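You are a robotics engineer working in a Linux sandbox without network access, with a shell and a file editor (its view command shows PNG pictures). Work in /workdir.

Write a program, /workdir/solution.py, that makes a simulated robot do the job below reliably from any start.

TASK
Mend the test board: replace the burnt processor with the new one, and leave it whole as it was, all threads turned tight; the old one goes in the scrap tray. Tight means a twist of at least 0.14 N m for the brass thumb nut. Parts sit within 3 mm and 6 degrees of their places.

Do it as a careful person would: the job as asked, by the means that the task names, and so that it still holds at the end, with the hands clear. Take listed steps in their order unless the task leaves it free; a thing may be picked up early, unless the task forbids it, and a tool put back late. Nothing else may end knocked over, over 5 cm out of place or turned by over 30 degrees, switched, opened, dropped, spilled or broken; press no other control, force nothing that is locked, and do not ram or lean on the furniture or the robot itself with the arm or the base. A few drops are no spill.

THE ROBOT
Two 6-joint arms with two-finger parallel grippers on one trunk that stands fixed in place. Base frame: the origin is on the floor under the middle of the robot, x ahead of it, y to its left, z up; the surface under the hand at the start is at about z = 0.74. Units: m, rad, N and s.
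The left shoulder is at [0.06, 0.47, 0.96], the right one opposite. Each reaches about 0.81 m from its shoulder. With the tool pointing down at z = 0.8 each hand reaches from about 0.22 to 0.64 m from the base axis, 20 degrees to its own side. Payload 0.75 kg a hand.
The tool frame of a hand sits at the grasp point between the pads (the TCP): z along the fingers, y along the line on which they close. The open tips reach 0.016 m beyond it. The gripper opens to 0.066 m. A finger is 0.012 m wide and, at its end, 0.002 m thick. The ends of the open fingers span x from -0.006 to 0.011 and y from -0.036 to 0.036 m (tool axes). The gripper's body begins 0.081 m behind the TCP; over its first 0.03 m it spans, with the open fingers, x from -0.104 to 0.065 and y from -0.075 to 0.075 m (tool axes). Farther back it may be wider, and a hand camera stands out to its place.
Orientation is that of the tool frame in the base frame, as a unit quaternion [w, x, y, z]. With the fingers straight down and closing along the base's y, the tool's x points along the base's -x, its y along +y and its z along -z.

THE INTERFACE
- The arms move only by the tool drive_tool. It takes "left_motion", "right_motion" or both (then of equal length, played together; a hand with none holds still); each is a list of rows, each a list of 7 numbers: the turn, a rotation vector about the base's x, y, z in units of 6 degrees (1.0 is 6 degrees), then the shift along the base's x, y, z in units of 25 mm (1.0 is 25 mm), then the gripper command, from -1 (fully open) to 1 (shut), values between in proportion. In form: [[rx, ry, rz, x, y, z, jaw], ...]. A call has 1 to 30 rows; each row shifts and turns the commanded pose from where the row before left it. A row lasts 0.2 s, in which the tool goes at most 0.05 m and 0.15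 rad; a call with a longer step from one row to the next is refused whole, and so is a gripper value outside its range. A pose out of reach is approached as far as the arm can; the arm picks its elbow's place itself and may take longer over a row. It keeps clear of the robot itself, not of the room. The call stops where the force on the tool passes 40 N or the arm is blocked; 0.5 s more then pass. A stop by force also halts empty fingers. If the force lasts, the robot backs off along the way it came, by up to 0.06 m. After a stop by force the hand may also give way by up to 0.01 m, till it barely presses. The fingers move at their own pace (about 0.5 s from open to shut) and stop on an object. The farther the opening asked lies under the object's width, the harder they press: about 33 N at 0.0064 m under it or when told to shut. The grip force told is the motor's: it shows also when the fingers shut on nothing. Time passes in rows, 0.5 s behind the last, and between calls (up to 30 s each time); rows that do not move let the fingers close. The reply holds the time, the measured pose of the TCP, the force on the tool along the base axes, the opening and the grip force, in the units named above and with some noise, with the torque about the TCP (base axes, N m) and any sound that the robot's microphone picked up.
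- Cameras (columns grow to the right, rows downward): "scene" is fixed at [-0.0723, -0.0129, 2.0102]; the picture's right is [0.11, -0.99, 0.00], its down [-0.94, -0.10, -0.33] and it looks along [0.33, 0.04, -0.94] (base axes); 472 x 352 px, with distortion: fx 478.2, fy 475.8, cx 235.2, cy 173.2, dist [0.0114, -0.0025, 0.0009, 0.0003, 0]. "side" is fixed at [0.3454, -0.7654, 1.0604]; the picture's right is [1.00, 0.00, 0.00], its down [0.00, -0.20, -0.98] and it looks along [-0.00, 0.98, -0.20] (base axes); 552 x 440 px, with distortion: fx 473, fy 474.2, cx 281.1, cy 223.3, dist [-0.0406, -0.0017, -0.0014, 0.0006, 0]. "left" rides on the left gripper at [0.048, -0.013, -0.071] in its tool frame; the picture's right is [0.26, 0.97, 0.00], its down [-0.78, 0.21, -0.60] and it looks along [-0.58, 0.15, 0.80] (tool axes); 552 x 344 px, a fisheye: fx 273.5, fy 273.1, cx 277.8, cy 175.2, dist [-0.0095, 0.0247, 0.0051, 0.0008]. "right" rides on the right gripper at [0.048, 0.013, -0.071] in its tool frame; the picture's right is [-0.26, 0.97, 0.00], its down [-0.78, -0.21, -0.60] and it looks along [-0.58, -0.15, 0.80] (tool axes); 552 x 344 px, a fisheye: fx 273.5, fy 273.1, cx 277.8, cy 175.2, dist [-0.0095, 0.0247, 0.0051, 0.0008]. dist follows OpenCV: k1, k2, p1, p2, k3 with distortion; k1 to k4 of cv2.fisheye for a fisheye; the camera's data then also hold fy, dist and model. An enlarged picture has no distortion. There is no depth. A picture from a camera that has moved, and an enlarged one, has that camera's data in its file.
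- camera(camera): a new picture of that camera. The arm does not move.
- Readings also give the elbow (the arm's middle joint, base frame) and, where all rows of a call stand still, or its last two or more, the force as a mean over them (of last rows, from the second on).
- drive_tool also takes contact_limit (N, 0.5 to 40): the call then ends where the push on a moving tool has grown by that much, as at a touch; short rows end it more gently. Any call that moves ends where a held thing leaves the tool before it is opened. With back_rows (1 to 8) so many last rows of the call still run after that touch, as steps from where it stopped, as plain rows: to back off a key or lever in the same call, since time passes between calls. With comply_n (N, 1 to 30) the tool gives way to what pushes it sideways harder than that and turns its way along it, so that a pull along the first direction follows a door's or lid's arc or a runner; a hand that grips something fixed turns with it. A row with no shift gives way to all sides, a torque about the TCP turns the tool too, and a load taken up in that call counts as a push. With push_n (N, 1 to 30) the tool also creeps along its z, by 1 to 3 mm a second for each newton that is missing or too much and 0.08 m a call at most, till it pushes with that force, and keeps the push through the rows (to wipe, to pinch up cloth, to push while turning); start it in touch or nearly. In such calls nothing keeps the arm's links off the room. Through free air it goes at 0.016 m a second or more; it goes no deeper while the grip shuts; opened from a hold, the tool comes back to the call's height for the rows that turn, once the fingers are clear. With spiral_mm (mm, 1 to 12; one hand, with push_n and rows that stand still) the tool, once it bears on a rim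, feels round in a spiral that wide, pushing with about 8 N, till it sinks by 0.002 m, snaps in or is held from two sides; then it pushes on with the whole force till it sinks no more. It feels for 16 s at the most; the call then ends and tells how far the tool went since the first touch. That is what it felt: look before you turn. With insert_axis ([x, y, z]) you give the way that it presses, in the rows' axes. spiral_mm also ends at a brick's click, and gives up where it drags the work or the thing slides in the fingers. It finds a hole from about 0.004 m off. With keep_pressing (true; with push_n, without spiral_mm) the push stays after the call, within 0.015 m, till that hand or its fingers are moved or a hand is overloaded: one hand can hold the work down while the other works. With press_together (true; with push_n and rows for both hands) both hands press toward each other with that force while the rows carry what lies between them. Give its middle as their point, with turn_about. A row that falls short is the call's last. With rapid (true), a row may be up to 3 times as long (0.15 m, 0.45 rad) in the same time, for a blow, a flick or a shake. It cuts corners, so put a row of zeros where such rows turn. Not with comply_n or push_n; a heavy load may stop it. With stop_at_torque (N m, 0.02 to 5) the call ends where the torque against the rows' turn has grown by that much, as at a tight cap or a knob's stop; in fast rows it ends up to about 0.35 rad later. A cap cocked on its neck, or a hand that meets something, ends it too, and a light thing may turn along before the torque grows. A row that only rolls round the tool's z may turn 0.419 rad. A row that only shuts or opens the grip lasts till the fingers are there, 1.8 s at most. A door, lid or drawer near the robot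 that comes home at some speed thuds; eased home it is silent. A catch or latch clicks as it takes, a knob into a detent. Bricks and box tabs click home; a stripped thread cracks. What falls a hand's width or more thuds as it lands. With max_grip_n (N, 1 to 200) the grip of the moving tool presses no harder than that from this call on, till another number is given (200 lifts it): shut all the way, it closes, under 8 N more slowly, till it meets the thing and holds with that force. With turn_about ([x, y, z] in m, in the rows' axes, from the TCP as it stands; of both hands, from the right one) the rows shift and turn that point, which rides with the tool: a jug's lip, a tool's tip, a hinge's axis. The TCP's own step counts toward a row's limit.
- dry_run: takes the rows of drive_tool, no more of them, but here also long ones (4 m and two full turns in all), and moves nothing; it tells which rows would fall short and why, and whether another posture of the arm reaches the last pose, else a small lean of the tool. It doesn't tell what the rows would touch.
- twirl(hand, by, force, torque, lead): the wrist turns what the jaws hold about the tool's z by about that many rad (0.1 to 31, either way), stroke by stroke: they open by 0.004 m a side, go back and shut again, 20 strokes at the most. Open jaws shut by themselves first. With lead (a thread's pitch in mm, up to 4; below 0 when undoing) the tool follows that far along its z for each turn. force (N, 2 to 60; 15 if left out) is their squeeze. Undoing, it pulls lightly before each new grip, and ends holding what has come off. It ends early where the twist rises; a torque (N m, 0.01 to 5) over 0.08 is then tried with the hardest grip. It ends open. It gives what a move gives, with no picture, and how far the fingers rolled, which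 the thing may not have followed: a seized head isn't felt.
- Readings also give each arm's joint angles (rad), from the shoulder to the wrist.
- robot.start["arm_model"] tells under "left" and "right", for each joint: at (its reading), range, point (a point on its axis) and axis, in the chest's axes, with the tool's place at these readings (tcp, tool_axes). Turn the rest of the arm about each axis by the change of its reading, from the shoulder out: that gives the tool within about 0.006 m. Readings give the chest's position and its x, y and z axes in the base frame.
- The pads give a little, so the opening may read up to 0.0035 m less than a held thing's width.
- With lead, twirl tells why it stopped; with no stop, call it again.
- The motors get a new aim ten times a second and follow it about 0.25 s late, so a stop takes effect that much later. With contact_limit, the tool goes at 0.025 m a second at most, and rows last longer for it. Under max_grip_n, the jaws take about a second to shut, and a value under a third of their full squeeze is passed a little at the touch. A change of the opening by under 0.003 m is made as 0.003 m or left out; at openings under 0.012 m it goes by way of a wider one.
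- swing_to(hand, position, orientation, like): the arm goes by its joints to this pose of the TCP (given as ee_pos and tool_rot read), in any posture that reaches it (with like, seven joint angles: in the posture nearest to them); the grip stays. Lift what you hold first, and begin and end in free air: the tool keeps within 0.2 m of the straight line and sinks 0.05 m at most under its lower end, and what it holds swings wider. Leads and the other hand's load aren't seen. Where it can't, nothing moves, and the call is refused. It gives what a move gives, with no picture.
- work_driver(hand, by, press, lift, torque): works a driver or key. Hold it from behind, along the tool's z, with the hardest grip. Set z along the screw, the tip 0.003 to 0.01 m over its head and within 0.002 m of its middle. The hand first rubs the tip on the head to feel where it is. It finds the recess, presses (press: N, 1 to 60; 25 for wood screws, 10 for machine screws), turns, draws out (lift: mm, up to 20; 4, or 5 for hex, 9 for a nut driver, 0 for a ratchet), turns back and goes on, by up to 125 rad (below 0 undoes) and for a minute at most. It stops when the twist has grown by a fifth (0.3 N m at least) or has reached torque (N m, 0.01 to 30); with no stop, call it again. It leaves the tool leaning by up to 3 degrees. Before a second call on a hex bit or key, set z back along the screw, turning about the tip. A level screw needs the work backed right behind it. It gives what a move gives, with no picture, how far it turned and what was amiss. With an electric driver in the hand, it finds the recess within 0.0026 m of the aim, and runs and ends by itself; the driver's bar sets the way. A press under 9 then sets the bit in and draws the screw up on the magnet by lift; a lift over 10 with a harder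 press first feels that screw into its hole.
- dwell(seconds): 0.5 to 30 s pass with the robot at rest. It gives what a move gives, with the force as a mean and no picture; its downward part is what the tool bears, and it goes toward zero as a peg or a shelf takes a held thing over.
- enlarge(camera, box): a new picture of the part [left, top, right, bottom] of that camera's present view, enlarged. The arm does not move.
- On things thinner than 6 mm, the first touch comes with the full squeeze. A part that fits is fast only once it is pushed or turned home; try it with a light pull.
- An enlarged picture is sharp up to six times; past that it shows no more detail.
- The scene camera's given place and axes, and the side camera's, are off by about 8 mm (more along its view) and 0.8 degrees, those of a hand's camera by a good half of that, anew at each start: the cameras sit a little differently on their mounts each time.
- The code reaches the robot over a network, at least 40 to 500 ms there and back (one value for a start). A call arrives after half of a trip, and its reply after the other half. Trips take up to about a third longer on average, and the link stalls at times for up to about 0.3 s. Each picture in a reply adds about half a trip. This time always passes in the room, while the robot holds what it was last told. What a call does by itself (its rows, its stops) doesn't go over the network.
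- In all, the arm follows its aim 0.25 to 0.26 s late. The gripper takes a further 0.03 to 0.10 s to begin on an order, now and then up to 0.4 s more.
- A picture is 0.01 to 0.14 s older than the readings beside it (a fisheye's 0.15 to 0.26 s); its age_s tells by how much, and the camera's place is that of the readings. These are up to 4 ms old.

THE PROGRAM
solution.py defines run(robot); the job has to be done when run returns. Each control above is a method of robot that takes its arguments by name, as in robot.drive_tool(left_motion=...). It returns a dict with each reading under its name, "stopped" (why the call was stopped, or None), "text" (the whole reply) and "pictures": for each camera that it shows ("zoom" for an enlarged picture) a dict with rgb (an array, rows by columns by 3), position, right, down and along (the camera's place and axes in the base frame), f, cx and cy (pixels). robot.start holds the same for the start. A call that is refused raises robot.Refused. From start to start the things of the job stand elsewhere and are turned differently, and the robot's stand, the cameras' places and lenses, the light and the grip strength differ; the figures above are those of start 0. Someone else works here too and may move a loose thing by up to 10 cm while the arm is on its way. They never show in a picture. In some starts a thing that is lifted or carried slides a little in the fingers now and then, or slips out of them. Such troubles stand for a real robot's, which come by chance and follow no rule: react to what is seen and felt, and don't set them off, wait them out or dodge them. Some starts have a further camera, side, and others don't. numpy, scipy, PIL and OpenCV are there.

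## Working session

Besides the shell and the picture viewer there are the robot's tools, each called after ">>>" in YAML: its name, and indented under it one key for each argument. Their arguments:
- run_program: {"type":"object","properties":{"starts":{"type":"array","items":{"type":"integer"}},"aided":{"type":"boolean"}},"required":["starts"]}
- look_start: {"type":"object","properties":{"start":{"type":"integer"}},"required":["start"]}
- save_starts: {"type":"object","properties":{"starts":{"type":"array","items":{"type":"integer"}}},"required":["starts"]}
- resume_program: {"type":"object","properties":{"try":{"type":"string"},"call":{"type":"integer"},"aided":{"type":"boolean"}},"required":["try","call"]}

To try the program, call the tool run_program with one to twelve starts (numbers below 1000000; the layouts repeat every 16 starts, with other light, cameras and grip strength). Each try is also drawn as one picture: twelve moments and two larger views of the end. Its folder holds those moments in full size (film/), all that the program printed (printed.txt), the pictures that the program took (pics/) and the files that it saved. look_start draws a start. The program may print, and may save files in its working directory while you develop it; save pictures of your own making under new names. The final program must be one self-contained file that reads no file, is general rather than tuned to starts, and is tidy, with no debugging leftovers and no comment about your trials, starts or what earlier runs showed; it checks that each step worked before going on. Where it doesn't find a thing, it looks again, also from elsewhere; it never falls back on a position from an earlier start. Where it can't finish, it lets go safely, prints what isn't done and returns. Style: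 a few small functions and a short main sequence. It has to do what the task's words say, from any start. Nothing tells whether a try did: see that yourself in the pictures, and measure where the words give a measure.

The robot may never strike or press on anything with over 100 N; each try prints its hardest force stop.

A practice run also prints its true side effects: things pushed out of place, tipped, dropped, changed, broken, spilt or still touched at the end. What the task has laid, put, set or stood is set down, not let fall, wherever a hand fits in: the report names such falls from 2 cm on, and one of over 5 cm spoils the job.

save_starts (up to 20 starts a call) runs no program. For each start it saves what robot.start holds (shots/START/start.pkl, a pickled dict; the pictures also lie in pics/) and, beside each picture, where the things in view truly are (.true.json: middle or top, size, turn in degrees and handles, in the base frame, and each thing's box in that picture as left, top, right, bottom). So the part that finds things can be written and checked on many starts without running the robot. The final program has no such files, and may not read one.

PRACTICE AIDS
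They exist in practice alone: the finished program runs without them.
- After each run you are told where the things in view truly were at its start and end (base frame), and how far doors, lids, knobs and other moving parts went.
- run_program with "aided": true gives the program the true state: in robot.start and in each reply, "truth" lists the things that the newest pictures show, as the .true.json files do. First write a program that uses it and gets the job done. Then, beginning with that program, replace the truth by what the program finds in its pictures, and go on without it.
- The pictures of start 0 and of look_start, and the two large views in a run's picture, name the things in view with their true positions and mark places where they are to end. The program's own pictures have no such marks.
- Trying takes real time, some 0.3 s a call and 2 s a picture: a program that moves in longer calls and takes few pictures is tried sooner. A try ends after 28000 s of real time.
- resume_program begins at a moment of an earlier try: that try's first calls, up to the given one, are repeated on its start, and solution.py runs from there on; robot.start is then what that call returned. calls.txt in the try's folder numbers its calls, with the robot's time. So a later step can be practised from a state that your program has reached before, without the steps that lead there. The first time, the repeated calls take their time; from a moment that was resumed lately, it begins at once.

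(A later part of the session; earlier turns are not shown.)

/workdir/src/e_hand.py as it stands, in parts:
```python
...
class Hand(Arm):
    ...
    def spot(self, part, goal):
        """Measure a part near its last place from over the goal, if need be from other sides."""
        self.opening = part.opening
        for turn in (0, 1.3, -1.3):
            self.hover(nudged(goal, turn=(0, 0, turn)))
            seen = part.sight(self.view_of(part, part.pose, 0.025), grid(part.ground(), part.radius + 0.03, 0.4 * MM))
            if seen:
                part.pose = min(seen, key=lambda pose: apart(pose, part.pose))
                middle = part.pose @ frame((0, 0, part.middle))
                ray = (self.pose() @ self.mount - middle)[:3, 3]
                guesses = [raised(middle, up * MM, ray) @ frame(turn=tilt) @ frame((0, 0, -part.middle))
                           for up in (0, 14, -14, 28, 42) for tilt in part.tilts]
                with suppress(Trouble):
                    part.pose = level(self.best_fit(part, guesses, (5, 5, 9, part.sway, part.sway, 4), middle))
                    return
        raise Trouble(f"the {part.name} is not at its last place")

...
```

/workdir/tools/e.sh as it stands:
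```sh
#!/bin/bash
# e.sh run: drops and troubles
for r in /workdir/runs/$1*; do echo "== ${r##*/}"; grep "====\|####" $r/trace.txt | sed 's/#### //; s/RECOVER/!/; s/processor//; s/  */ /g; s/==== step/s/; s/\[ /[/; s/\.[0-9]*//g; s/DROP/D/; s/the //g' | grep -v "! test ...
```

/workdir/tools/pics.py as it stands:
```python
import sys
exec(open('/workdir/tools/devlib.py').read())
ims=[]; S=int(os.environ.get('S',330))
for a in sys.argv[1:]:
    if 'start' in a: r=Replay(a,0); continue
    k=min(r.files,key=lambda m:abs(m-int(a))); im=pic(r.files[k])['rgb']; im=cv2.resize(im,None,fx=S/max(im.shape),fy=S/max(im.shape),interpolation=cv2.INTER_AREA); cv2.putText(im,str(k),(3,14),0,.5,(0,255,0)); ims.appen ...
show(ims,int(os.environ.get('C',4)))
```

>>> run_program:
  starts: [129,130,134,135,136,138,141,131]
  aided: true

```text
start 129: the program ran to its end; ended at 837 s after 651 calls; force stops 0; side effects: none; picture: runs/055_start129/film.png
truly, at the start (base frame, m): new processor middle [0.31, 0.062, 0.755], turned -91.0 degrees; finned aluminium block middle [0.412, 0.212, 0.78], turned -90.0 degrees; black clamp bar middle [0.412, 0.212, 0.773], turned -90.0 degrees; brass thumb nut middle [0.412, 0.272, 0.788], turned -90.0 degrees; brass thumb nut middle [0.412, 0.152, 0.788], turned -90.0 degrees; rig scrap top [0.424, 0.036, 0.744], turned 24.0 degrees; pink chip rest middle [0.31, 0.062, 0.746], turned -91.0 degrees; scrap tray middle [0.424, 0.036, 0.751], turned 24.0 degrees; disk caddy middle [0.387, -0.163, 0.745], turned -87.0 degrees; black blower middle [0.267, -0.165, 0.745], turned -98.0 degrees; pink chip rest middle [0.262, 0.417, 0.746], turned -90.0 degrees; swab tube middle [0.315, 0.607, 0.781], turned -90.0 degrees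; copper heat pipe middle [0.497, -0.258, 0.753], turned -90.0 degrees; test board leaflet middle [0.655, 0.116, 0.873], turned -88.0 degrees; pink cooler rest middle [0.497, -0.26, 0.748], turned -90.0 degrees; blue main board middle [0.327, -0.31, 0.748], turned -88.0 degrees
truly, at the end (base frame, m): new processor middle [0.38, 0.116, 0.751], turned 66.0 degrees; finned aluminium block middle [0.261, 0.293, 0.757], turned -90.0 degrees; black clamp bar middle [0.262, 0.292, 0.75], turned -90.0 degrees; brass thumb nut middle [0.371, 0.347, 0.75], turned 63.0 degrees; brass thumb nut middle [0.27, 0.191, 0.751], turned -80.0 degrees; burnt processor middle [0.423, 0.045, 0.746], turned -68.0 degrees; rig scrap top [0.424, 0.036, 0.744], turned 24.0 degrees; scrap tray middle [0.424, 0.036, 0.751], turned 24.0 degrees; pink chip rest middle [0.31, 0.062, 0.746], turned -92.0 degrees; test board leaflet middle [0.655, 0.116, 0.873], turned -88.0 degrees; disk caddy middle [0.387, -0.163, 0.745], turned -87.0 degrees; black blower middle [0.267, -0.165, 0.745], turned -98.0 degrees; pink chip rest middle [0.262, 0.417, 0.746], turned -90.0 degrees; blue main board middle [0.327, -0.31, 0.748], turned -88.0 degrees; copper heat pipe middle [0.497, -0.258, 0.753], turned -90.0 degrees; pink cooler rest middle [0.497, -0.26, 0.748], turned -90.0 degrees
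FAILED at 5

start 130: the program ran to its end; ended at 1529 s after 1184 calls; force stops 0; side effects: none; picture: runs/055_start130/film.png
truly, at the start (base frame, m): new processor middle [0.342, 0.041, 0.755], turned -93.0 degrees; finned aluminium block middle [0.462, 0.212, 0.78], turned -90.0 degrees; black clamp bar middle [0.462, 0.212, 0.773], turned -90.0 degrees; brass thumb nut middle [0.462, 0.272, 0.788], turned -90.0 degrees; brass thumb nut middle [0.462, 0.152, 0.788], turned -90.0 degrees; rig scrap top [0.487, 0.012, 0.744], turned -90.0 degrees; pink chip rest middle [0.342, 0.041, 0.746], turned -93.0 degrees; scrap tray middle [0.487, 0.012, 0.751], turned -90.0 degrees; black blower middle [0.317, -0.165, 0.745], turned -98.0 degrees; disk caddy middle [0.437, -0.163, 0.745], turned -87.0 degrees; pink chip rest middle [0.312, 0.417, 0.746], turned -90.0 degrees; swab tube middle [0.365, 0.607, 0.781], turned -90.0 degrees; copper heat pipe middle [0.547, -0.258, 0.753], turned -90.0 degrees; blue main board middle [0.377, -0.31, 0.748], turned -88.0 degrees; pink cooler rest middle [0.547, -0.26, 0.748], turned -90.0 degrees; green swab lid middle [0.365, 0.663, 0.748], turned -90.0 degrees
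truly, at the end (base frame, m): new processor middle [0.462, 0.212, 0.761], turned -90.0 degrees; finned aluminium block middle [0.462, 0.212, 0.78], turned -90.0 degrees; black clamp bar middle [0.462, 0.211, 0.774], turned -90.0 degrees; brass thumb nut middle [0.462, 0.272, 0.789], turned -15.0 degrees; brass thumb nut middle [0.462, 0.152, 0.789], turned 68.0 degrees; burnt processor middle [0.481, 0.019, 0.746], turned -90.0 degrees; rig scrap top [0.487, 0.012, 0.744], turned -90.0 degrees; scrap tray middle [0.487, 0.012, 0.751], turned -90.0 degrees; pink chip rest middle [0.342, 0.041, 0.746], turned -93.0 degrees; test board leaflet middle [0.691, 0.194, 0.873], turned -91.0 degrees; pink chip rest middle [0.312, 0.417, 0.746], turned -90.0 degrees; disk caddy middle [0.437, -0.163, 0.745], turned -87.0 degrees; blue main board middle [0.377, -0.31, 0.748], turned -88.0 degrees; black blower middle [0.317, -0.165, 0.745], turned -98.0 degrees; copper heat pipe middle [0.547, -0.258, 0.753], turned -90.0 degrees; pink cooler rest middle [0.547, -0.26, 0.748], turned -90.0 degrees
DONE

start 134: the program ran to its end; ended at 1131 s after 972 calls; force stops 7, the hardest at 40 N; side effects: rig nut a is still touched; picture: runs/055_start134/film.png
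truly, at the start (base frame, m): new processor middle [0.311, -0.234, 0.755], turned -104.0 degrees; finned aluminium block middle [0.462, -0.038, 0.78], turned -90.0 degrees; black clamp bar middle [0.462, -0.038, 0.773], turned -90.0 degrees; brass thumb nut middle [0.462, 0.022, 0.788], turned -90.0 degrees; brass thumb nut middle [0.462, -0.098, 0.788], turned -90.0 degrees; rig scrap top [0.457, -0.213, 0.744], turned -103.0 degrees; pink chip rest middle [0.312, 0.167, 0.746], turned -90.0 degrees; scrap tray middle [0.457, -0.213, 0.751], turned -103.0 degrees; pink chip rest middle [0.311, -0.234, 0.746], turned -104.0 degrees; swab tube middle [0.365, 0.357, 0.781], turned -90.0 degrees; disk caddy middle [0.437, -0.413, 0.745], turned -87.0 degrees; black blower middle [0.317, -0.415, 0.745], turned -98.0 degrees; copper heat pipe middle [0.547, -0.508, 0.753], turned -90.0 degrees; green swab lid middle [0.365, 0.413, 0.748], turned -90.0 degrees; blue main board middle [0.377, -0.56, 0.748], turned -88.0 degrees; pink cooler rest middle [0.547, -0.51, 0.748], turned -90.0 degrees
truly, at the end (base frame, m): new processor middle [0.462, -0.038, 0.761], turned -90.0 degrees; finned aluminium block middle [0.462, -0.038, 0.78], turned -90.0 degrees; black clamp bar middle [0.462, -0.037, 0.774], turned -90.0 degrees; brass thumb nut middle [0.462, 0.022, 0.789], turned -106.0 degrees; brass thumb nut middle [0.453, -0.146, 0.753], turned 99.0 degrees; burnt processor middle [0.447, -0.22, 0.746], turned -102.0 degrees; rig scrap top [0.457, -0.215, 0.744], turned -102.0 degrees; pink chip rest middle [0.312, 0.167, 0.746], turned -90.0 degrees; scrap tray middle [0.457, -0.215, 0.751], turned -102.0 degrees; blue main board middle [0.377, -0.56, 0.748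], turned -88.0 degrees; black blower middle [0.317, -0.415, 0.745], turned -98.0 degrees; pink chip rest middle [0.311, -0.234, 0.746], turned -104.0 degrees; disk caddy middle [0.437, -0.413, 0.745], turned -87.0 degrees; test board leaflet middle [0.742, -0.147, 0.873], turned -92.0 degrees; swab tube middle [0.365, 0.357, 0.781], turned -90.0 degrees; copper heat pipe middle [0.547, -0.508, 0.753], turned -90.0 degrees
FAILED at 8

start 135: the program ran to its end; ended at 24 s after 30 calls; force stops 0; side effects: none; picture: runs/055_start135/film.png
truly, at the start (base frame, m): new processor middle [0.284, 0.05, 0.755], turned -80.0 degrees; finned aluminium block middle [0.462, 0.162, 0.78], turned -90.0 degrees; black clamp bar middle [0.462, 0.162, 0.773], turned -90.0 degrees; brass thumb nut middle [0.462, 0.222, 0.788], turned -90.0 degrees; brass thumb nut middle [0.462, 0.102, 0.788], turned -90.0 degrees; rig scrap top [0.471, -0.03, 0.744], turned -80.0 degrees; pink chip rest middle [0.284, 0.05, 0.746], turned -80.0 degrees; scrap tray middle [0.471, -0.03, 0.751], turned -80.0 degrees; black blower middle [0.317, -0.215, 0.745], turned -98.0 degrees; disk caddy middle [0.437, -0.213, 0.745], turned -87.0 degrees; pink chip rest middle [0.312, 0.367, 0.746], turned -90.0 degrees; copper heat pipe middle [0.547, -0.308, 0.753], turned -90.0 degrees; blue main board middle [0.377, -0.36, 0.748], turned -88.0 degrees; pink cooler rest middle [0.547, -0.31, 0.748], turned -90.0 degrees; swab tube middle [0.365, 0.557, 0.781], turned -90.0 degrees
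truly, at the end (base frame, m): new processor middle [0.284, 0.05, 0.755], turned -80.0 degrees; finned aluminium block middle [0.462, 0.162, 0.78], turned -90.0 degrees; black clamp bar middle [0.462, 0.162, 0.773], turned -90.0 degrees; brass thumb nut middle [0.462, 0.222, 0.788], turned -90.0 degrees; brass thumb nut middle [0.462, 0.102, 0.788], turned -90.0 degrees; rig scrap top [0.471, -0.03, 0.744], turned -80.0 degrees; swab tube middle [0.365, 0.557, 0.781], turned -90.0 degrees; yellow dusting brush middle [0.365, 0.67, 0.785], turned -90.0 degrees; green swab lid middle [0.365, 0.613, 0.748], turned -90.0 degrees; pink chip rest middle [0.312, 0.367, 0.746], turned -90.0 degrees; blue main board middle [0.377, -0.36, 0.748], turned -88.0 degrees; orange spray cap middle [0.365, 0.725, 0.752], turned -90.0 degrees; blue spray bottle middle [0.365, 0.785, 0.793], turned -90.0 degrees; black blower middle [0.317, -0.215, 0.745], turned -98.0 degrees; pink cooler rest middle [0.547, -0.31, 0.748], turned -90.0 degrees; disk caddy middle [0.437, -0.213, 0.745], turned -87.0 degrees
FAILED at 0

start 136: the program ran to its end; ended at 1573 s after 1445 calls; force stops 1, the hardest at 40 N; side effects: none; picture: runs/055_start136/film.png
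truly, at the start (base frame, m): new processor middle [0.294, 0.01, 0.755], turned -100.0 degrees; finned aluminium block middle [0.412, 0.162, 0.78], turned -90.0 degrees; black clamp bar middle [0.412, 0.162, 0.773], turned -90.0 degrees; brass thumb nut middle [0.412, 0.222, 0.788], turned -90.0 degrees; brass thumb nut middle [0.412, 0.102, 0.788], turned -90.0 degrees; rig scrap top [0.437, -0.038, 0.744], turned -90.0 degrees; pink chip rest middle [0.294, 0.01, 0.746], turned -100.0 degrees; scrap tray middle [0.437, -0.038, 0.751], turned -90.0 degrees; pink chip rest middle [0.262, 0.367, 0.746], turned -90.0 degrees; black blower middle [0.267, -0.215, 0.745], turned -98.0 degrees; disk caddy middle [0.387, -0.213, 0.745], turned -87.0 degrees; test board leaflet middle [0.69, 0.202, 0.873], turned -75.0 degrees; swab tube middle [0.315, 0.557, 0.781], turned -90.0 degrees; copper heat pipe middle [0.497, -0.308, 0.753], turned -90.0 degrees; blue main board middle [0.327, -0.36, 0.748], turned -88.0 degrees
truly, at the end (base frame, m): new processor middle [0.412, 0.162, 0.761], turned -90.0 degrees; finned aluminium block middle [0.412, 0.162, 0.78], turned -90.0 degrees; black clamp bar middle [0.411, 0.162, 0.774], turned -90.0 degrees; brass thumb nut middle [0.412, 0.222, 0.788], turned -70.0 degrees; brass thumb nut middle [0.412, 0.102, 0.789], turned 97.0 degrees; burnt processor middle [0.433, -0.03, 0.746], turned -91.0 degrees; rig scrap top [0.437, -0.038, 0.744], turned -90.0 degrees; scrap tray middle [0.437, -0.038, 0.751], turned -90.0 degrees; pink chip rest middle [0.294, 0.01, 0.746], turned -100.0 degrees; test board leaflet middle [0.69, 0.202, 0.873], turned -75.0 degrees; pink chip rest middle [0.262, 0.367, 0.746], turned -90.0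 degrees; blue main board middle [0.327, -0.36, 0.748], turned -88.0 degrees; disk caddy middle [0.387, -0.213, 0.745], turned -87.0 degrees; black blower middle [0.267, -0.215, 0.745], turned -98.0 degrees; copper heat pipe middle [0.497, -0.308, 0.753], turned -90.0 degrees; pink cooler rest middle [0.497, -0.31, 0.748], turned -90.0 degrees
DONE

start 138: the program ran to its end; ended at 1245 s after 1092 calls; force stops 0; side effects: none; picture: runs/055_start138/film.png
truly, at the start (base frame, m): new processor middle [0.315, -0.034, 0.755], turned -96.0 degrees; finned aluminium block middle [0.462, 0.062, 0.78], turned -90.0 degrees; black clamp bar middle [0.462, 0.062, 0.773], turned -90.0 degrees; brass thumb nut middle [0.462, 0.122, 0.788], turned -90.0 degrees; brass thumb nut middle [0.462, 0.002, 0.788], turned -90.0 degrees; rig scrap top [0.487, -0.138, 0.744], turned -90.0 degrees; pink chip rest middle [0.312, 0.267, 0.746], turned -90.0 degrees; pink chip rest middle [0.315, -0.034, 0.746], turned -96.0 degrees; swab tube middle [0.365, 0.457, 0.781], turned -90.0 degrees; scrap tray middle [0.487, -0.138, 0.751], turned -90.0 degrees; black blower middle [0.317, -0.315, 0.745], turned -98.0 degrees; disk caddy middle [0.437, -0.313, 0.745], turned -87.0 degrees; green swab lid middle [0.365, 0.513, 0.748], turned -90.0 degrees; test board leaflet middle [0.72, 0.113, 0.873], turned -90.0 degrees; yellow dusting brush middle [0.365, 0.57, 0.785], turned -90.0 degrees
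truly, at the end (base frame, m): new processor middle [0.462, 0.062, 0.761], turned -90.0 degrees; finned aluminium block middle [0.462, 0.062, 0.78], turned -90.0 degrees; black clamp bar middle [0.462, 0.062, 0.774], turned -90.0 degrees; brass thumb nut middle [0.462, 0.122, 0.789], turned 162.0 degrees; brass thumb nut middle [0.462, 0.002, 0.789], turned -150.0 degrees; burnt processor middle [0.479, -0.146, 0.746], turned -89.0 degrees; rig scrap top [0.487, -0.138, 0.744], turned -90.0 degrees; scrap tray middle [0.487, -0.138, 0.751], turned -90.0 degrees; pink chip rest middle [0.315, -0.035, 0.746], turned -96.0 degrees; test board leaflet middle [0.72, 0.113, 0.873], turned -90.0 degrees; blue main board middle [0.377, -0.46, 0.748], turned -88.0 degrees; pink chip rest middle [0.312, 0.267, 0.746], turned -90.0 degrees; disk caddy middle [0.437, -0.313, 0.745], turned -87.0 degrees; black blower middle [0.317, -0.315, 0.745], turned -98.0 degrees; pink cooler rest middle [0.547, -0.41, 0.748], turned -90.0 degrees; copper heat pipe middle [0.547, -0.408, 0.753], turned -90.0 degrees
DONE

start 141: the program ran to its end; ended at 1477 s after 1272 calls; force stops 0; side effects: rig sink is still touched; picture: runs/055_start141/film.png
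truly, at the start (base frame, m): new processor middle [0.278, -0.009, 0.755], turned -59.0 degrees; finned aluminium block middle [0.362, 0.212, 0.78], turned -90.0 degrees; black clamp bar middle [0.362, 0.212, 0.773], turned -90.0 degrees; brass thumb nut middle [0.362, 0.272, 0.788], turned -90.0 degrees; brass thumb nut middle [0.362, 0.152, 0.788], turned -90.0 degrees; rig scrap top [0.387, 0.012, 0.744], turned -90.0 degrees; pink chip rest middle [0.278, -0.009, 0.746], turned -59.0 degrees; scrap tray middle [0.387, 0.012, 0.751], turned -90.0 degrees; pink chip rest middle [0.212, 0.417, 0.746], turned -90.0 degrees; disk caddy middle [0.337, -0.163, 0.745], turned -87.0 degrees; black blower middle [0.217, -0.165, 0.745], turned -98.0 degrees; swab tube middle [0.265, 0.607, 0.781], turned -90.0 degrees; test board leaflet middle [0.601, 0.12, 0.873], turned -84.0 degrees; copper heat pipe middle [0.447, -0.258, 0.753], turned -90.0 degrees; pink cooler rest middle [0.447, -0.26, 0.748], turned -90.0 degrees; blue main board middle [0.277, -0.31, 0.748], turned -88.0 degrees
truly, at the end (base frame, m): new processor middle [0.362, 0.212, 0.761], turned -91.0 degrees; finned aluminium block middle [0.357, 0.332, 0.813], turned -91.0 degrees; black clamp bar middle [0.346, 0.428, 0.744], turned -90.0 degrees; brass thumb nut middle [0.312, 0.079, 0.751], turned 90.0 degrees; brass thumb nut middle [0.27, 0.077, 0.75], turned 79.0 degrees; burnt processor middle [0.376, 0.02, 0.746], turned -90.0 degrees; rig scrap top [0.387, 0.012, 0.744], turned -90.0 degrees; pink chip rest middle [0.212, 0.417, 0.746], turned -90.0 degrees; swab tube middle [0.265, 0.607, 0.781], turned -90.0 degrees; test board leaflet middle [0.601, 0.12, 0.873], turned -84.0 degrees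; scrap tray middle [0.387, 0.012, 0.751], turned -90.0 degrees; blue main board middle [0.277, -0.31, 0.748], turned -88.0 degrees; pink chip rest middle [0.278, -0.01, 0.746], turned -59.0 degrees; right lid hinge middle [0.547, -0.365, 0.766], turned -85.0 degrees; pink cooler rest middle [0.447, -0.26, 0.748], turned -90.0 degrees; yellow dusting brush middle [0.265, 0.72, 0.785], turned -90.0 degrees
FAILED at 6

start 131: the program ran to its end; ended at 1332 s after 1079 calls; force stops 0; side effects: none; picture: runs/055_start131/film.png
truly, at the start (base frame, m): new processor middle [0.273, -0.03, 0.755], turned -61.0 degrees; finned aluminium block middle [0.412, 0.112, 0.78], turned -90.0 degrees; black clamp bar middle [0.412, 0.112, 0.773], turned -90.0 degrees; brass thumb nut middle [0.412, 0.172, 0.788], turned -90.0 degrees; brass thumb nut middle [0.412, 0.052, 0.788], turned -90.0 degrees; rig scrap top [0.437, -0.088, 0.744], turned -90.0 degrees; pink chip rest middle [0.273, -0.03, 0.746], turned -61.0 degrees; scrap tray middle [0.437, -0.088, 0.751], turned -90.0 degrees; disk caddy middle [0.387, -0.263, 0.745], turned -87.0 degrees; black blower middle [0.267, -0.265, 0.745], turned -98.0 degrees; pink chip rest middle [0.262, 0.317, 0.746], turned -90.0 degrees; test board leaflet middle [0.627, 0.028, 0.873], turned -91.0 degrees; copper heat pipe middle [0.497, -0.358, 0.753], turned -90.0 degrees; swab tube middle [0.315, 0.507, 0.781], turned -90.0 degrees; pink cooler rest middle [0.497, -0.36, 0.748], turned -90.0 degrees; blue main board middle [0.327, -0.41, 0.748], turned -88.0 degrees
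truly, at the end (base frame, m): new processor middle [0.412, 0.112, 0.761], turned -90.0 degrees; finned aluminium block middle [0.412, 0.112, 0.78], turned -90.0 degrees; black clamp bar middle [0.412, 0.111, 0.774], turned -91.0 degrees; brass thumb nut middle [0.412, 0.172, 0.789], turned 111.0 degrees; brass thumb nut middle [0.412, 0.052, 0.789], turned 109.0 degrees; burnt processor middle [0.43, -0.079, 0.746], turned -89.0 degrees; rig scrap top [0.437, -0.088, 0.744], turned -90.0 degrees; scrap tray middle [0.437, -0.088, 0.751], turned -90.0 degrees; pink chip rest middle [0.273, -0.03, 0.746], turned -61.0 degrees; test board leaflet middle [0.627, 0.028, 0.873], turned -91.0 degrees; blue main board middle [0.327, -0.41, 0.748], turned -88.0 degrees; pink chip rest middle [0.262, 0.317, 0.746], turned -90.0 degrees; disk caddy middle [0.387, -0.263, 0.745], turned -87.0 degrees; black blower middle [0.267, -0.265, 0.745], turned -98.0 degrees; pink cooler rest middle [0.497, -0.36, 0.748], turned -90.0 degrees; copper heat pipe middle [0.497, -0.358, 0.753], turned -90.0 degrees
DONE
```

```bash
cd /workdir; tools/e.sh 055 105 | sed 's/ is not at its last place/ NALP/; s/finned //g; s/ w0 / /'; python3 tools/pics.py 055_start135 3 4 2>&1 | tail -1; head -5 runs/055_start135/trace.txt
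```

```text
== 055_start129

s2 286 D right nut from [-73 -62 34] y-7 t0 T:(-41,135,0 y153 t0) (-142,-21,-4 y10 t90) 
s5 446 D new from [-24 -37 57] y-0 t0 T:(-32,-96,-3 y156 t153) 
s5 475 ! new NALP++++++++
== 055_start130

s1 155 D left nut from [-39 103 28] y-0 t0 T:(-51,133,-2 y33 t90) (0,-60,38 y0 t0) 
s3 345 D block from [-1 1 50] y0 t0 T:(0,0,23 y0 t0) T:(0,0,29 y0 t0)
s4 447 D burnt from [8 -118 34] y-0 t3 T:(9,-119,0 y2 t6) 
s5 548 D new from [-57 -86 37] y-1 t0 T:(-63,-96,0 y-9 t25) 
s6 664 D block from [-163 1 26] y0 t0 T:(-163,3,0 y-2 t0) T:(-163,1,6 y-2 t0)
s81043 D right nut from [-46 -70 35] y-0 t0 T:(0,60,38 y75 t0) (-47,-70,14 y155 t0) 
== 055_start131

s3 354 D block from [-130 2 26] y-0 t0 T:(-131,4,0 y0 t0) T:(-131,0,6 y0 t0)
s5 459 D new from [-81 -85 35] y16 t2 T:(-76,-91,0 y26 t33) 
s5 506 ! something is in way at new +
s6 670 D block from [-133 4 26] y-0 t0 T:(-133,5,0 y0 t0) T:(-134,1,6 y-1 t0)
s7 788 D left nut from [-40 135 27] y0 t0 T:(-41,135,0 y169 t0) (-69,-133,0 y157 t0) 
== 055_start134

s3 358 D block from [-162 22 23] y0 t0 T:(-162,21,0 y0 t0) T:(-162,21,6 y0 t0)
s6 559 ! clamp bar does not sit in its place
s8 826 D right nut from [-54 -60 33] y-0 t0 T:(0,60,39 y-10 t0) (-9,-108,-3 y189 t100) 
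s8 867 ! right nut NALP
s8 914 ! stopped in row 6 (left hand): force on tool passed its limit at 40 N (readings are from 
s8 916 ! stopped in row 5 (left hand): force on tool passed its limit at 40 N (readings are from +
s8 920 ! stopped in row 4 (left hand): force on tool passed its limit at 40 N (readings are from 
s8 922 ! stopped in row 5 (left hand): force on tool passed its limit at 40 N (readings are from 
s8 924 ! stopped in row 5 (left hand): held thing left tool; commanded pose is now measured o
s8 970 ! stopped in row 6 (left hand): force on tool passed its limit at 40 N (readings are from 
s8 972 ! stopped in row 4 (left hand): force on tool passed its limit at 40 N (readings are from 
== 055_start135

s0 3 ! test board is not in sight+++++++++
== 055_start136

s1 168 D left nut from [-40 82 36] y0 t0 T:(7,79,14 y170 t180) (0,-60,38 y0 t0) 
s1 197 ! left nut NALP+
s2 424 D right nut from [-48 -58 35] y-0 t0 T:(-40,137,0 y160 t180) (-47,-58,14 y164 t0) 
s3 523 D block from [-130 0 25] y-0 t0 T:(-131,2,0 y0 t0) T:(-130,4,6 y0 t0)
s4 564 D burnt from [3 -59 56] y0 t2 T:(23,-62,14 y-5 t21) 
s5 668 ! stopped in row 1 (left hand): force on tool passed its limit at 40 N (readings are from 
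s5 706 D new from [-88 -119 27] y-7 t1 T:(-91,-117,4 y-5 t2) 
s6 812 D block from [-109 -2 38] y0 t0 T:(-109,-2,0 y-3 t16) T:(-108,0,11 y-2 t16)
s71045 ! left nut is not as it should be
== 055_start138

s1 161 D left nut from [-41 135 25] y-0 t0 T:(-40,135,0 y146 t0) (0,-60,38 y0 t0) 
s4 407 D burnt from [-0 0 32] y0 t0 T:(0,0,19 y0 t0) 
s5 570 D new from [-146 -97 13] y-6 t0 T:(-146,-100,13 y-6 t0) 
s6 699 ! clamp bar does not sit in its place
== 055_start141

s1 174 D left nut from [-47 53 43] y-6 t0 T:(-45,28,12 y78 t90) (0,-60,38 y0 t0) 
s3 417 D block from [-19 148 25] y-0 t0 T:(-20,148,0 y1 t0) T:(-20,151,3 y1 t5)
s5 520 D new from [-64 -184 31] y26 t0 T:(-62,-184,0 y20 t9) 
s6 631 D block from [-20 102 59] y0 t0 T:(-20,107,0 y1 t17) T:(-21,108,0 y1 t13)
s6 680 ! clamp bar is not in its slot++++++++
   0 ==== step 0
   3 #### RECOVER the test board is not in sight
   6 #### RECOVER the test board is not in sight
   9 #### RECOVER the test board is not in sight
  12 #### RECOVER the test board is not in sight
```

```bash
cd /workdir && wc -l src/*.py && cat tools/build.sh && cat src/a_base.py src/b_view.py
```

```text
  136 src/a_base.py
  248 src/b_view.py
  325 src/c_arm.py
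  337 src/d_parts.py
  274 src/e_hand.py
  303 src/f_job.py
  117 src/z_dev.py
 1740 total
#!/bin/bash
# build.sh [exp file [run step]]
cd /workdir; cat src/[a-y]_*.py > solution.py
if [ -n "$1" ]; then cat src/z_dev.py "$1" >> solution.py; fi
if [ -n "$2" ]; then echo "RESUME = ('/workdir/runs/$2/s$3.pkl', $3)" >> solution.py; grep "==== step $3" runs/$2/trace.txt; fi
python3 -m py_compile solution.py
"""Replace the burnt processor of the test board.

All places are given in the board's frame: the origin lies under the middle of the socket,
x runs from the memory slots to the ports, y along the clamp bar, and z is the base's height.
The hand cameras track the print on the circuit board, which tells where the hands truly are.
"""
from collections import Counter
from contextlib import suppress
from copy import copy
from itertools import cycle, product

import cv2
import numpy as np
from numpy.linalg import inv, norm
from scipy.ndimage import map_coordinates
from scipy.optimize import least_squares
from scipy.spatial.transform import Rotation

MM = 0.001
DEG = np.pi / 180
TABLE = 0.740
PCB = 0.754
PCB_SIDE = 0.170
TIP = 0.016
OPEN = 0.066
STROKE = 2.9
UP = np.array([0.0, 0, 1])
PLATFORM_FRONT, PLATFORM_TOP, COLUMN = 0.172, 0.832, 0.085


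class Trouble(Exception):
    """A step that did not work."""


# ---------------------------------------------------------------- geometry

def frame(place=(0, 0, 0), turn=(0, 0, 0)):
    pose = np.eye(4)
    pose[:3, :3] = cv2.Rodrigues(np.array(turn, float))[0]
    pose[:3, 3] = place
    return pose


def frame_of_axes(place, axes):
    return frame(place, Rotation.from_matrix(np.transpose(axes)).as_rotvec())


def upright(x, y, z, yaw=0.0):
    return frame((x, y, z), (0, 0, yaw))


def downward(x, y, z, yaw=0.0):
    """The tool with its fingers straight down; at yaw 0 they close along y."""
    return upright(x, y, z, yaw) @ np.diag([-1.0, 1, -1, 1])


def nudged(pose, shift=(0, 0, 0), turn=(0, 0, 0)):
    """The pose shifted, and turned about its own origin, along the fixed axes."""
    moved = frame(turn=turn) @ pose
    moved[:3, 3] = pose[:3, 3] + shift
    return moved


def raised(pose, height, way=UP):
    return nudged(pose, way / way[2] * height)


def at_height(pose, height, way=UP):
    return raised(pose, height - pose[2, 3], way)


def apart(one, other):
    """How far two poses lie apart, seen from above."""
    return norm(one[:2, 3] - other[:2, 3])


def tilt_of(pose):
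    return np.arccos(np.clip(pose[2, 2], -1, 1))


def gap(goal, pose):
    """The turn and the shift that lead from pose to goal."""
    turn = Rotation.from_matrix(goal[:3, :3] @ pose[:3, :3].T).as_rotvec()
    return np.r_[turn, goal[:3, 3] - pose[:3, 3]]


def carry(pose, points):
    return np.asarray(points) @ pose[:3, :3].T + pose[:3, 3]


def yaw_of(pose):
    return np.arctan2(-pose[0, 1], pose[1, 1])


def wrapped(angle, period=2 * np.pi):
    return (angle + period / 2) % period - period / 2


def cuboid(length, width, low, high):
    return np.array([[x * length / 2, y * width / 2, z]
                     for z in (high, low) for x, y in ((1, 1), (-1, 1), (-1, -1), (1, -1))])


def cylinder(radius, low, high):
    angles = np.arange(24) * 15 * DEG
    return np.array([[radius * np.cos(a), radius * np.sin(a), z] for z in (high, low) for a in angles])


def overlap(moving, fixed, margin):
    """How far some convex solids must be raised to pass over others, with a margin sideways."""
    def plan(corners, rim):
        return cv2.convexHull(np.float32(corners[:, None, :2] + cuboid(rim, rim, 0, 0)[:4, :2]).reshape(-1, 2) / MM)

    tops = [(plan(corners, 2 * margin), corners[:, 2].max()) for corners in fixed]
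    bottoms = [(plan(corners, 0), corners[:, 2].min()) for corners in moving]
    return max(top - bottom for one, top in tops for other, bottom in bottoms
               if cv2.intersectConvexConvex(one, other)[0] > 0)


def finger(width, side, length=0.02):
    """The corners of the end of a finger in the tool frame."""
    tip = np.array([[x, y, 16] for x in (-1.5, 8.5) for y in (0, 1.6)]) * MM
    back = np.array([[x, y, -4] for x in (-8.5, 12.4) for y in (1.9, 10.6)]) * MM
    return (np.r_[tip, tip + (back - tip) * length / 0.02] + (0, width / 2, 0)) * (1, side, 1)


def gripper(width):
    """Points on the outer edges of the gripper in the tool frame: fingers, rail, motor, camera and its box."""
    half = width / 2 / MM
    edges = [[(x, half + 2, 16), (4 * x, half + 27, -55), (3 * x, 76, -80), (3 * x, 76, -100), (4 * x, 30, -200)]
             for x in (-7, 7)] + [[(50, 25, -70), (66, 25, -85), (25, 25, -105)],
                                  [(-60, 20, -118), (-97, 20, -98), (-110, 20, -120)]]
    points = np.concatenate([np.linspace(a, b, 6) for edge in edges for a, b in zip(edge, edge[1:])])
    return np.r_[points, points * (1, -1, 1)] * MM


# ---------------------------------------------------------------- pictures

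class View:
    """A picture with its lens and its camera's pose."""

    def __init__(self, picture, gain=1.0):
        self.rgb = (picture["rgb"] * gain).astype(np.float32)
        self.focus = np.array([picture["f"], picture.get("fy", picture["f"])])
        self.centre = np.array([picture["cx"], picture["cy"]])
        self.model = picture.get("model")
        self.dist = picture.get("dist")
        self.pose = frame_of_axes(picture["position"], [picture[a] for a in ("right", "down", "along")])

    def project(self, points, pose=None):
        pose = self.pose if pose is None else pose
        local = (np.asarray(points) - pose[:3, 3]) @ pose[:3, :3]
        k = self.dist
        if self.model == "fisheye":
            radius = norm(local[..., :2], axis=-1, keepdims=True) + 1e-12
            angle = np.arctan2(radius, local[..., 2:])
            flat = local[..., :2] / radius * angle * np.polyval([k[3], k[2], k[1], k[0], 1], angle ** 2)
        else:
            flat = local[..., :2] / np.maximum(local[..., 2:], 1e-4)
            if self.model:
                flat = flat * np.polyval([k[1], k[0], 1], (flat ** 2).sum(-1, keepdims=True))
        return flat * self.focus + self.centre

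    def scaled(self, factor):
        view = copy(self)
        view.rgb = cv2.resize(self.rgb, None, fx=factor, fy=factor, interpolation=cv2.INTER_AREA)
        view.focus, view.centre = self.focus * factor, (self.centre + 0.5) * factor - 0.5
        return view

    def box_round(self, points):
        pixels = self.project(points)
        size = self.rgb.shape[1::-1]
        low = np.clip(pixels.min(0), 0, np.subtract(size, 40))
        return [int(v) for v in (*low, *np.clip(pixels.max(0), low + 40, size))]

    def silhouette(self, bodies):
        """The pixels that convex bodies cover."""
        mask = np.zeros(self.rgb.shape[:2], np.uint8)
        for corners in bodies:
            cv2.fillConvexPoly(mask, cv2.convexHull(np.rint(self.project(corners)).clip(-3000, 3000).astype(np.int32)), 1)
        return mask

    def without(self, mask):
        view = copy(self)
        view.rgb = np.where(mask[..., None], np.float32(np.nan), self.rgb)
        return view

    def flatten(self, grid):
        """The picture as it would lie on a grid of places; black where it shows nothing."""
        pixels = np.clip(self.project(grid), -9, 9999).astype(np.float32)
        return cv2.remap(self.rgb, pixels, None, cv2.INTER_CUBIC)

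    def balance(self):
        """The gains that take the colour cast out, by the grey mat round the board."""
        places = grid(upright(0, 0, TABLE), 0.125, 2 * MM)
        colours = self.flatten(places)
        grey = np.median(colours[(abs(places[..., :2]).max(-1) > 0.1) & colours.any(-1)], 0)
        return grey[1] / grey * (0.96, 1, 1.02)


def grid(pose, half, step):
    """Square-spaced places on the xy plane of a pose; rows run along x."""
    along = np.arange(-round(half / step), round(half / step) + 1) * step
    return carry(pose, np.stack(np.broadcast_arrays(along[:, None], along[None, :], 0.0), -1))


def spacing(places):
    return norm(places[1, 0] - places[0, 0])


def blurred(image, sigma):
    return cv2.GaussianBlur(image.astype(np.float32), (0, 0), sigma)


def redness(rgb):
    return rgb[..., 0] - (rgb[..., 1] + rgb[..., 2]) / 2


def is_red(rgb):
    red, green, blue = np.moveaxis(rgb + 4, -1, 0)
    return (red > 1.25 * green) & (red > 1.15 * blue) & (green < 1.35 * blue)


def blobs(mask, places, bridge=1):
    """The smallest rectangles round the patches of a mask: (pose, length, width, fill)."""
    step = spacing(places)
    mask = cv2.morphologyEx(mask.astype(np.uint8), cv2.MORPH_CLOSE, np.ones((bridge, bridge)))
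    found = []
    for contour in cv2.findContours(mask, cv2.RETR_EXTERNAL, cv2.CHAIN_APPROX_SIMPLE)[0]:
        corners = places[contour[:, 0, 1], contour[:, 0, 0]]
        (x, y), sides, angle = cv2.minAreaRect(corners[:, :2].astype(np.float32))
        if min(sides) > 2 * step:
            yaw = wrapped((angle + 90 * (sides[1] > sides[0])) * DEG, np.pi)
            fill = cv2.contourArea(cv2.convexHull(contour)) * step ** 2 / np.prod(sides)
            found.append((upright(x, y, corners[0, 2], yaw), max(sides) + step, min(sides) + step, fill))
    return found


def trace(score, corners, reach):
    """Points on the hull of corners, with the nearby places where the score falls most steeply."""
    hull = cv2.convexHull(corners.astype(np.float32), returnPoints=False)[:, 0]
    first, second = hull, np.roll(hull, -1)
    lengths = norm(corners[second] - corners[first], axis=1)
    spots = np.linspace(0, lengths.sum(), 200, endpoint=False) + 0.5
    edge = np.minimum(np.searchsorted(np.cumsum(lengths), spots), len(hull) - 1)
    share = (1 - (np.cumsum(lengths)[edge] - spots) / lengths[edge])[:, None]
    mix = np.eye(len(corners))[first[edge]] * (1 - share) + np.eye(len(corners))[second[edge]] * share
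    normals = (corners[second] - corners[first])[edge, ::-1] * (1, -1) / lengths[edge, None]
    steps = np.arange(-reach - 1, reach + 1.1, 0.5)
    probes = (mix @ corners)[:, None] + steps[None, :, None] * normals[:, None]
    profile = map_coordinates(score, [probes[..., 1], probes[..., 0]], order=1, cval=np.nan)
    fall = np.nan_to_num(profile[:, :-2] - profile[:, 2:])
    best = (fall * (1 - 0.5 * (steps[1:-1] / (reach + 1)) ** 2))[:, 1:-1].argmax(1) + 1
    before, peak, after = (fall[np.arange(len(best)), best + d] for d in (-1, 0, 1))
    offset = steps[best + 1] + np.clip((after - before) / (4 * (2 * peak - before - after) + 1e-6), -0.5, 0.5)
    seen = np.isfinite(profile[:, len(steps) // 2])
    sharp = seen & (peak > max(1.0, 0.2 * np.percentile(peak[seen], 70) if seen.any() else 0))
    return mix[sharp], normals[sharp], ((mix @ corners) * normals).sum(1)[sharp] + offset[sharp], seen.sum()


def fit_outlines(scores, shapes, spread, reaches):
    """Fit convex outlines to the edges of score pictures.

    shapes(x) gives the corners in each picture; spread is how far x may lie from zero.
    Returns x and the share of the visible outline that lies on an edge.
    """
    x = np.zeros(len(spread))

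    def misses(x):
        return np.concatenate([((mix @ corners) * normals).sum(1) - found
                               for corners, (mix, normals, found, _) in zip(shapes(x * spread), traces)])

    for reach in reaches:
        traces = [trace(score, corners, reach) for score, corners in zip(scores, shapes(x * spread))]
        soft = max(reach / 4, 0.7)
        x = least_squares(lambda x: np.r_[softened(misses(x), soft), 3 * soft * x], x, max_nfev=12).x
    return x * spread, (abs(misses(x)) < 1.5).sum() / max(sum(t[3] for t in traces), 60)


def softened(misses, scale):
    """Residuals whose squares grow only slowly beyond scale."""
    return np.sign(misses) * scale * np.sqrt(np.log1p((misses / scale) ** 2))


# ---------------------------------------------------------------- the board as a landmark

MAP_STEP = 0.4 * MM
MAP = grid(upright(0, 0, PCB), 0.12, MAP_STEP)
PATCH = 16


def print_of(flat):
    """The fine print of the circuit board in a flattened picture, and where it is seen."""
    seen = cv2.morphologyEx(is_red(blurred(flat, 2.5)).astype(np.uint8), cv2.MORPH_CLOSE, np.ones((7, 7)))
    seen = cv2.erode(seen, np.ones((5, 5)))
    light = np.log(np.maximum(flat[..., 1] + 0.3 * flat[..., 0], 0) + 10)
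    return np.clip(blurred(light, 1.0) - blurred(light, 3), -0.15, 0.15) * seen, seen


def match_print(view, known, reach):
    """Places on the board, and the pixels at which the view shows them."""
    fine, seen = print_of(view.flatten(MAP))
    known = np.pad(known, reach)
    pairs = []
    for row in range(PATCH, len(fine) - PATCH, PATCH):
        for col in range(PATCH, len(fine) - PATCH, PATCH):
            patch = np.s_[row - PATCH:row + PATCH + 1, col - PATCH:col + PATCH + 1]
            if seen[patch].mean() < 0.7:
                continue
            around = known[row - PATCH:row + PATCH + 1 + 2 * reach, col - PATCH:col + PATCH + 1 + 2 * reach]
            likeness = cv2.matchTemplate(around, fine[patch], cv2.TM_CCOEFF_NORMED)
            _, top, _, (j, i) = cv2.minMaxLoc(likeness)
            if top > 0.35 and 0 < min(i, j) and max(i, j) < 2 * reach:
                sides = np.array([likeness[i - 1:i + 2:2, j], likeness[i, j - 1:j + 2:2]])
                peak = (i, j) + (sides[:, 1] - sides[:, 0]) / (4 * top - 2 * sides.sum(1) + 1e-9)
                pairs.append([row, col, *(peak - reach + (row, col))])
    if len(pairs) < 12:
        return None
    pairs = np.array(pairs)
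    agree = cv2.findHomography(pairs[:, :2], pairs[:, 2:], cv2.RANSAC, 1 + reach / 60, maxIters=8000)[1]
    if agree is None or agree.sum() < 12:
        return None
    shown, true = (MAP[0, 0] + np.c_[p, np.zeros(len(p))] * MAP_STEP
                   for p in np.hsplit(pairs[agree[:, 0] > 0], 2))
    return true, view.project(shown)


class Bench:
    """The fixed camera, tied to the board, the map of the board's print, and the loose parts."""

    def __init__(self, robot):
        self.robot = robot
        self.base = self.shift = np.eye(4)
        self.overview = self.known = self.gain = None
        self.parts = []

    def map_board(self):
        self.overview = View(self.robot.camera(camera="scene")["pictures"]["scene"])
        self.base = self.shift = inv(self.outline_board())
        self.overview.pose = self.shift @ self.overview.pose
        self.gain = self.overview.balance()
        self.align()
        quarters = [self.zoom(carry(upright(x, y, PCB), cuboid(0.1, 0.1, 0, 0)))
                    for x in (-0.042, 0.042) for y in (-0.042, 0.042)]
        prints, seen = zip(*(print_of(view.flatten(MAP)) for view in quarters))
        self.known = (sum(prints) / np.maximum(sum(seen), 1)).astype(np.float32)

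    def bears(self, pose):
        """Whether a place lies on the bench, between the robot's platform and the things at the back."""
        return (inv(self.base) @ pose)[0, 3] > PLATFORM_FRONT and pose[0, 3] < 0.15

    def zoom(self, points):
        reply = self.robot.enlarge(camera="scene", box=self.overview.box_round(points))
        view = View(reply["pictures"]["zoom"], self.gain)
        view.pose = self.shift @ view.pose
        return view

    def outline_board(self):
        places = grid(upright(0.45, 0, PCB), 0.6, 2.5 * MM)
        reds = blobs(is_red(self.overview.flatten(places)), places, bridge=7)
        squares = [(abs(length - PCB_SIDE) + abs(width - PCB_SIDE) + 0.03 * (1 - fill), pose)
                   for pose, length, width, fill in reds]
        miss, pose = min(squares, key=lambda s: s[0], default=(1, None))
        if miss > 0.04:
            raise Trouble("the test board is not in sight")
        return upright(pose[0, 3], pose[1, 3], 0, wrapped(yaw_of(pose), np.pi / 2))

    def align(self):
        """Correct the camera's pose so that the circuit board's outline fits."""
        slab = cuboid(PCB_SIDE, PCB_SIDE, -1.6 * MM, 0)
        view = self.zoom(carry(upright(0, 0, PCB), slab * 1.12))

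        def lying(x):
            return frame(x[:3] + (0, 0, PCB), x[3:])

        x, match = fit_outlines([blurred(redness(view.rgb), 0.8)], lambda x: [view.project(carry(lying(x), slab))],
                                np.array([0.01, 0.01, 0.02, 0.01, 0.01, 0.05]), (10, 5, 3, 2))
        if match < 0.6:
            raise Trouble("the outline of the test board is hidden")
        correction = upright(0, 0, PCB) @ inv(lying(x))
        self.shift = correction @ self.shift
        self.overview.pose = correction @ self.overview.pose
```

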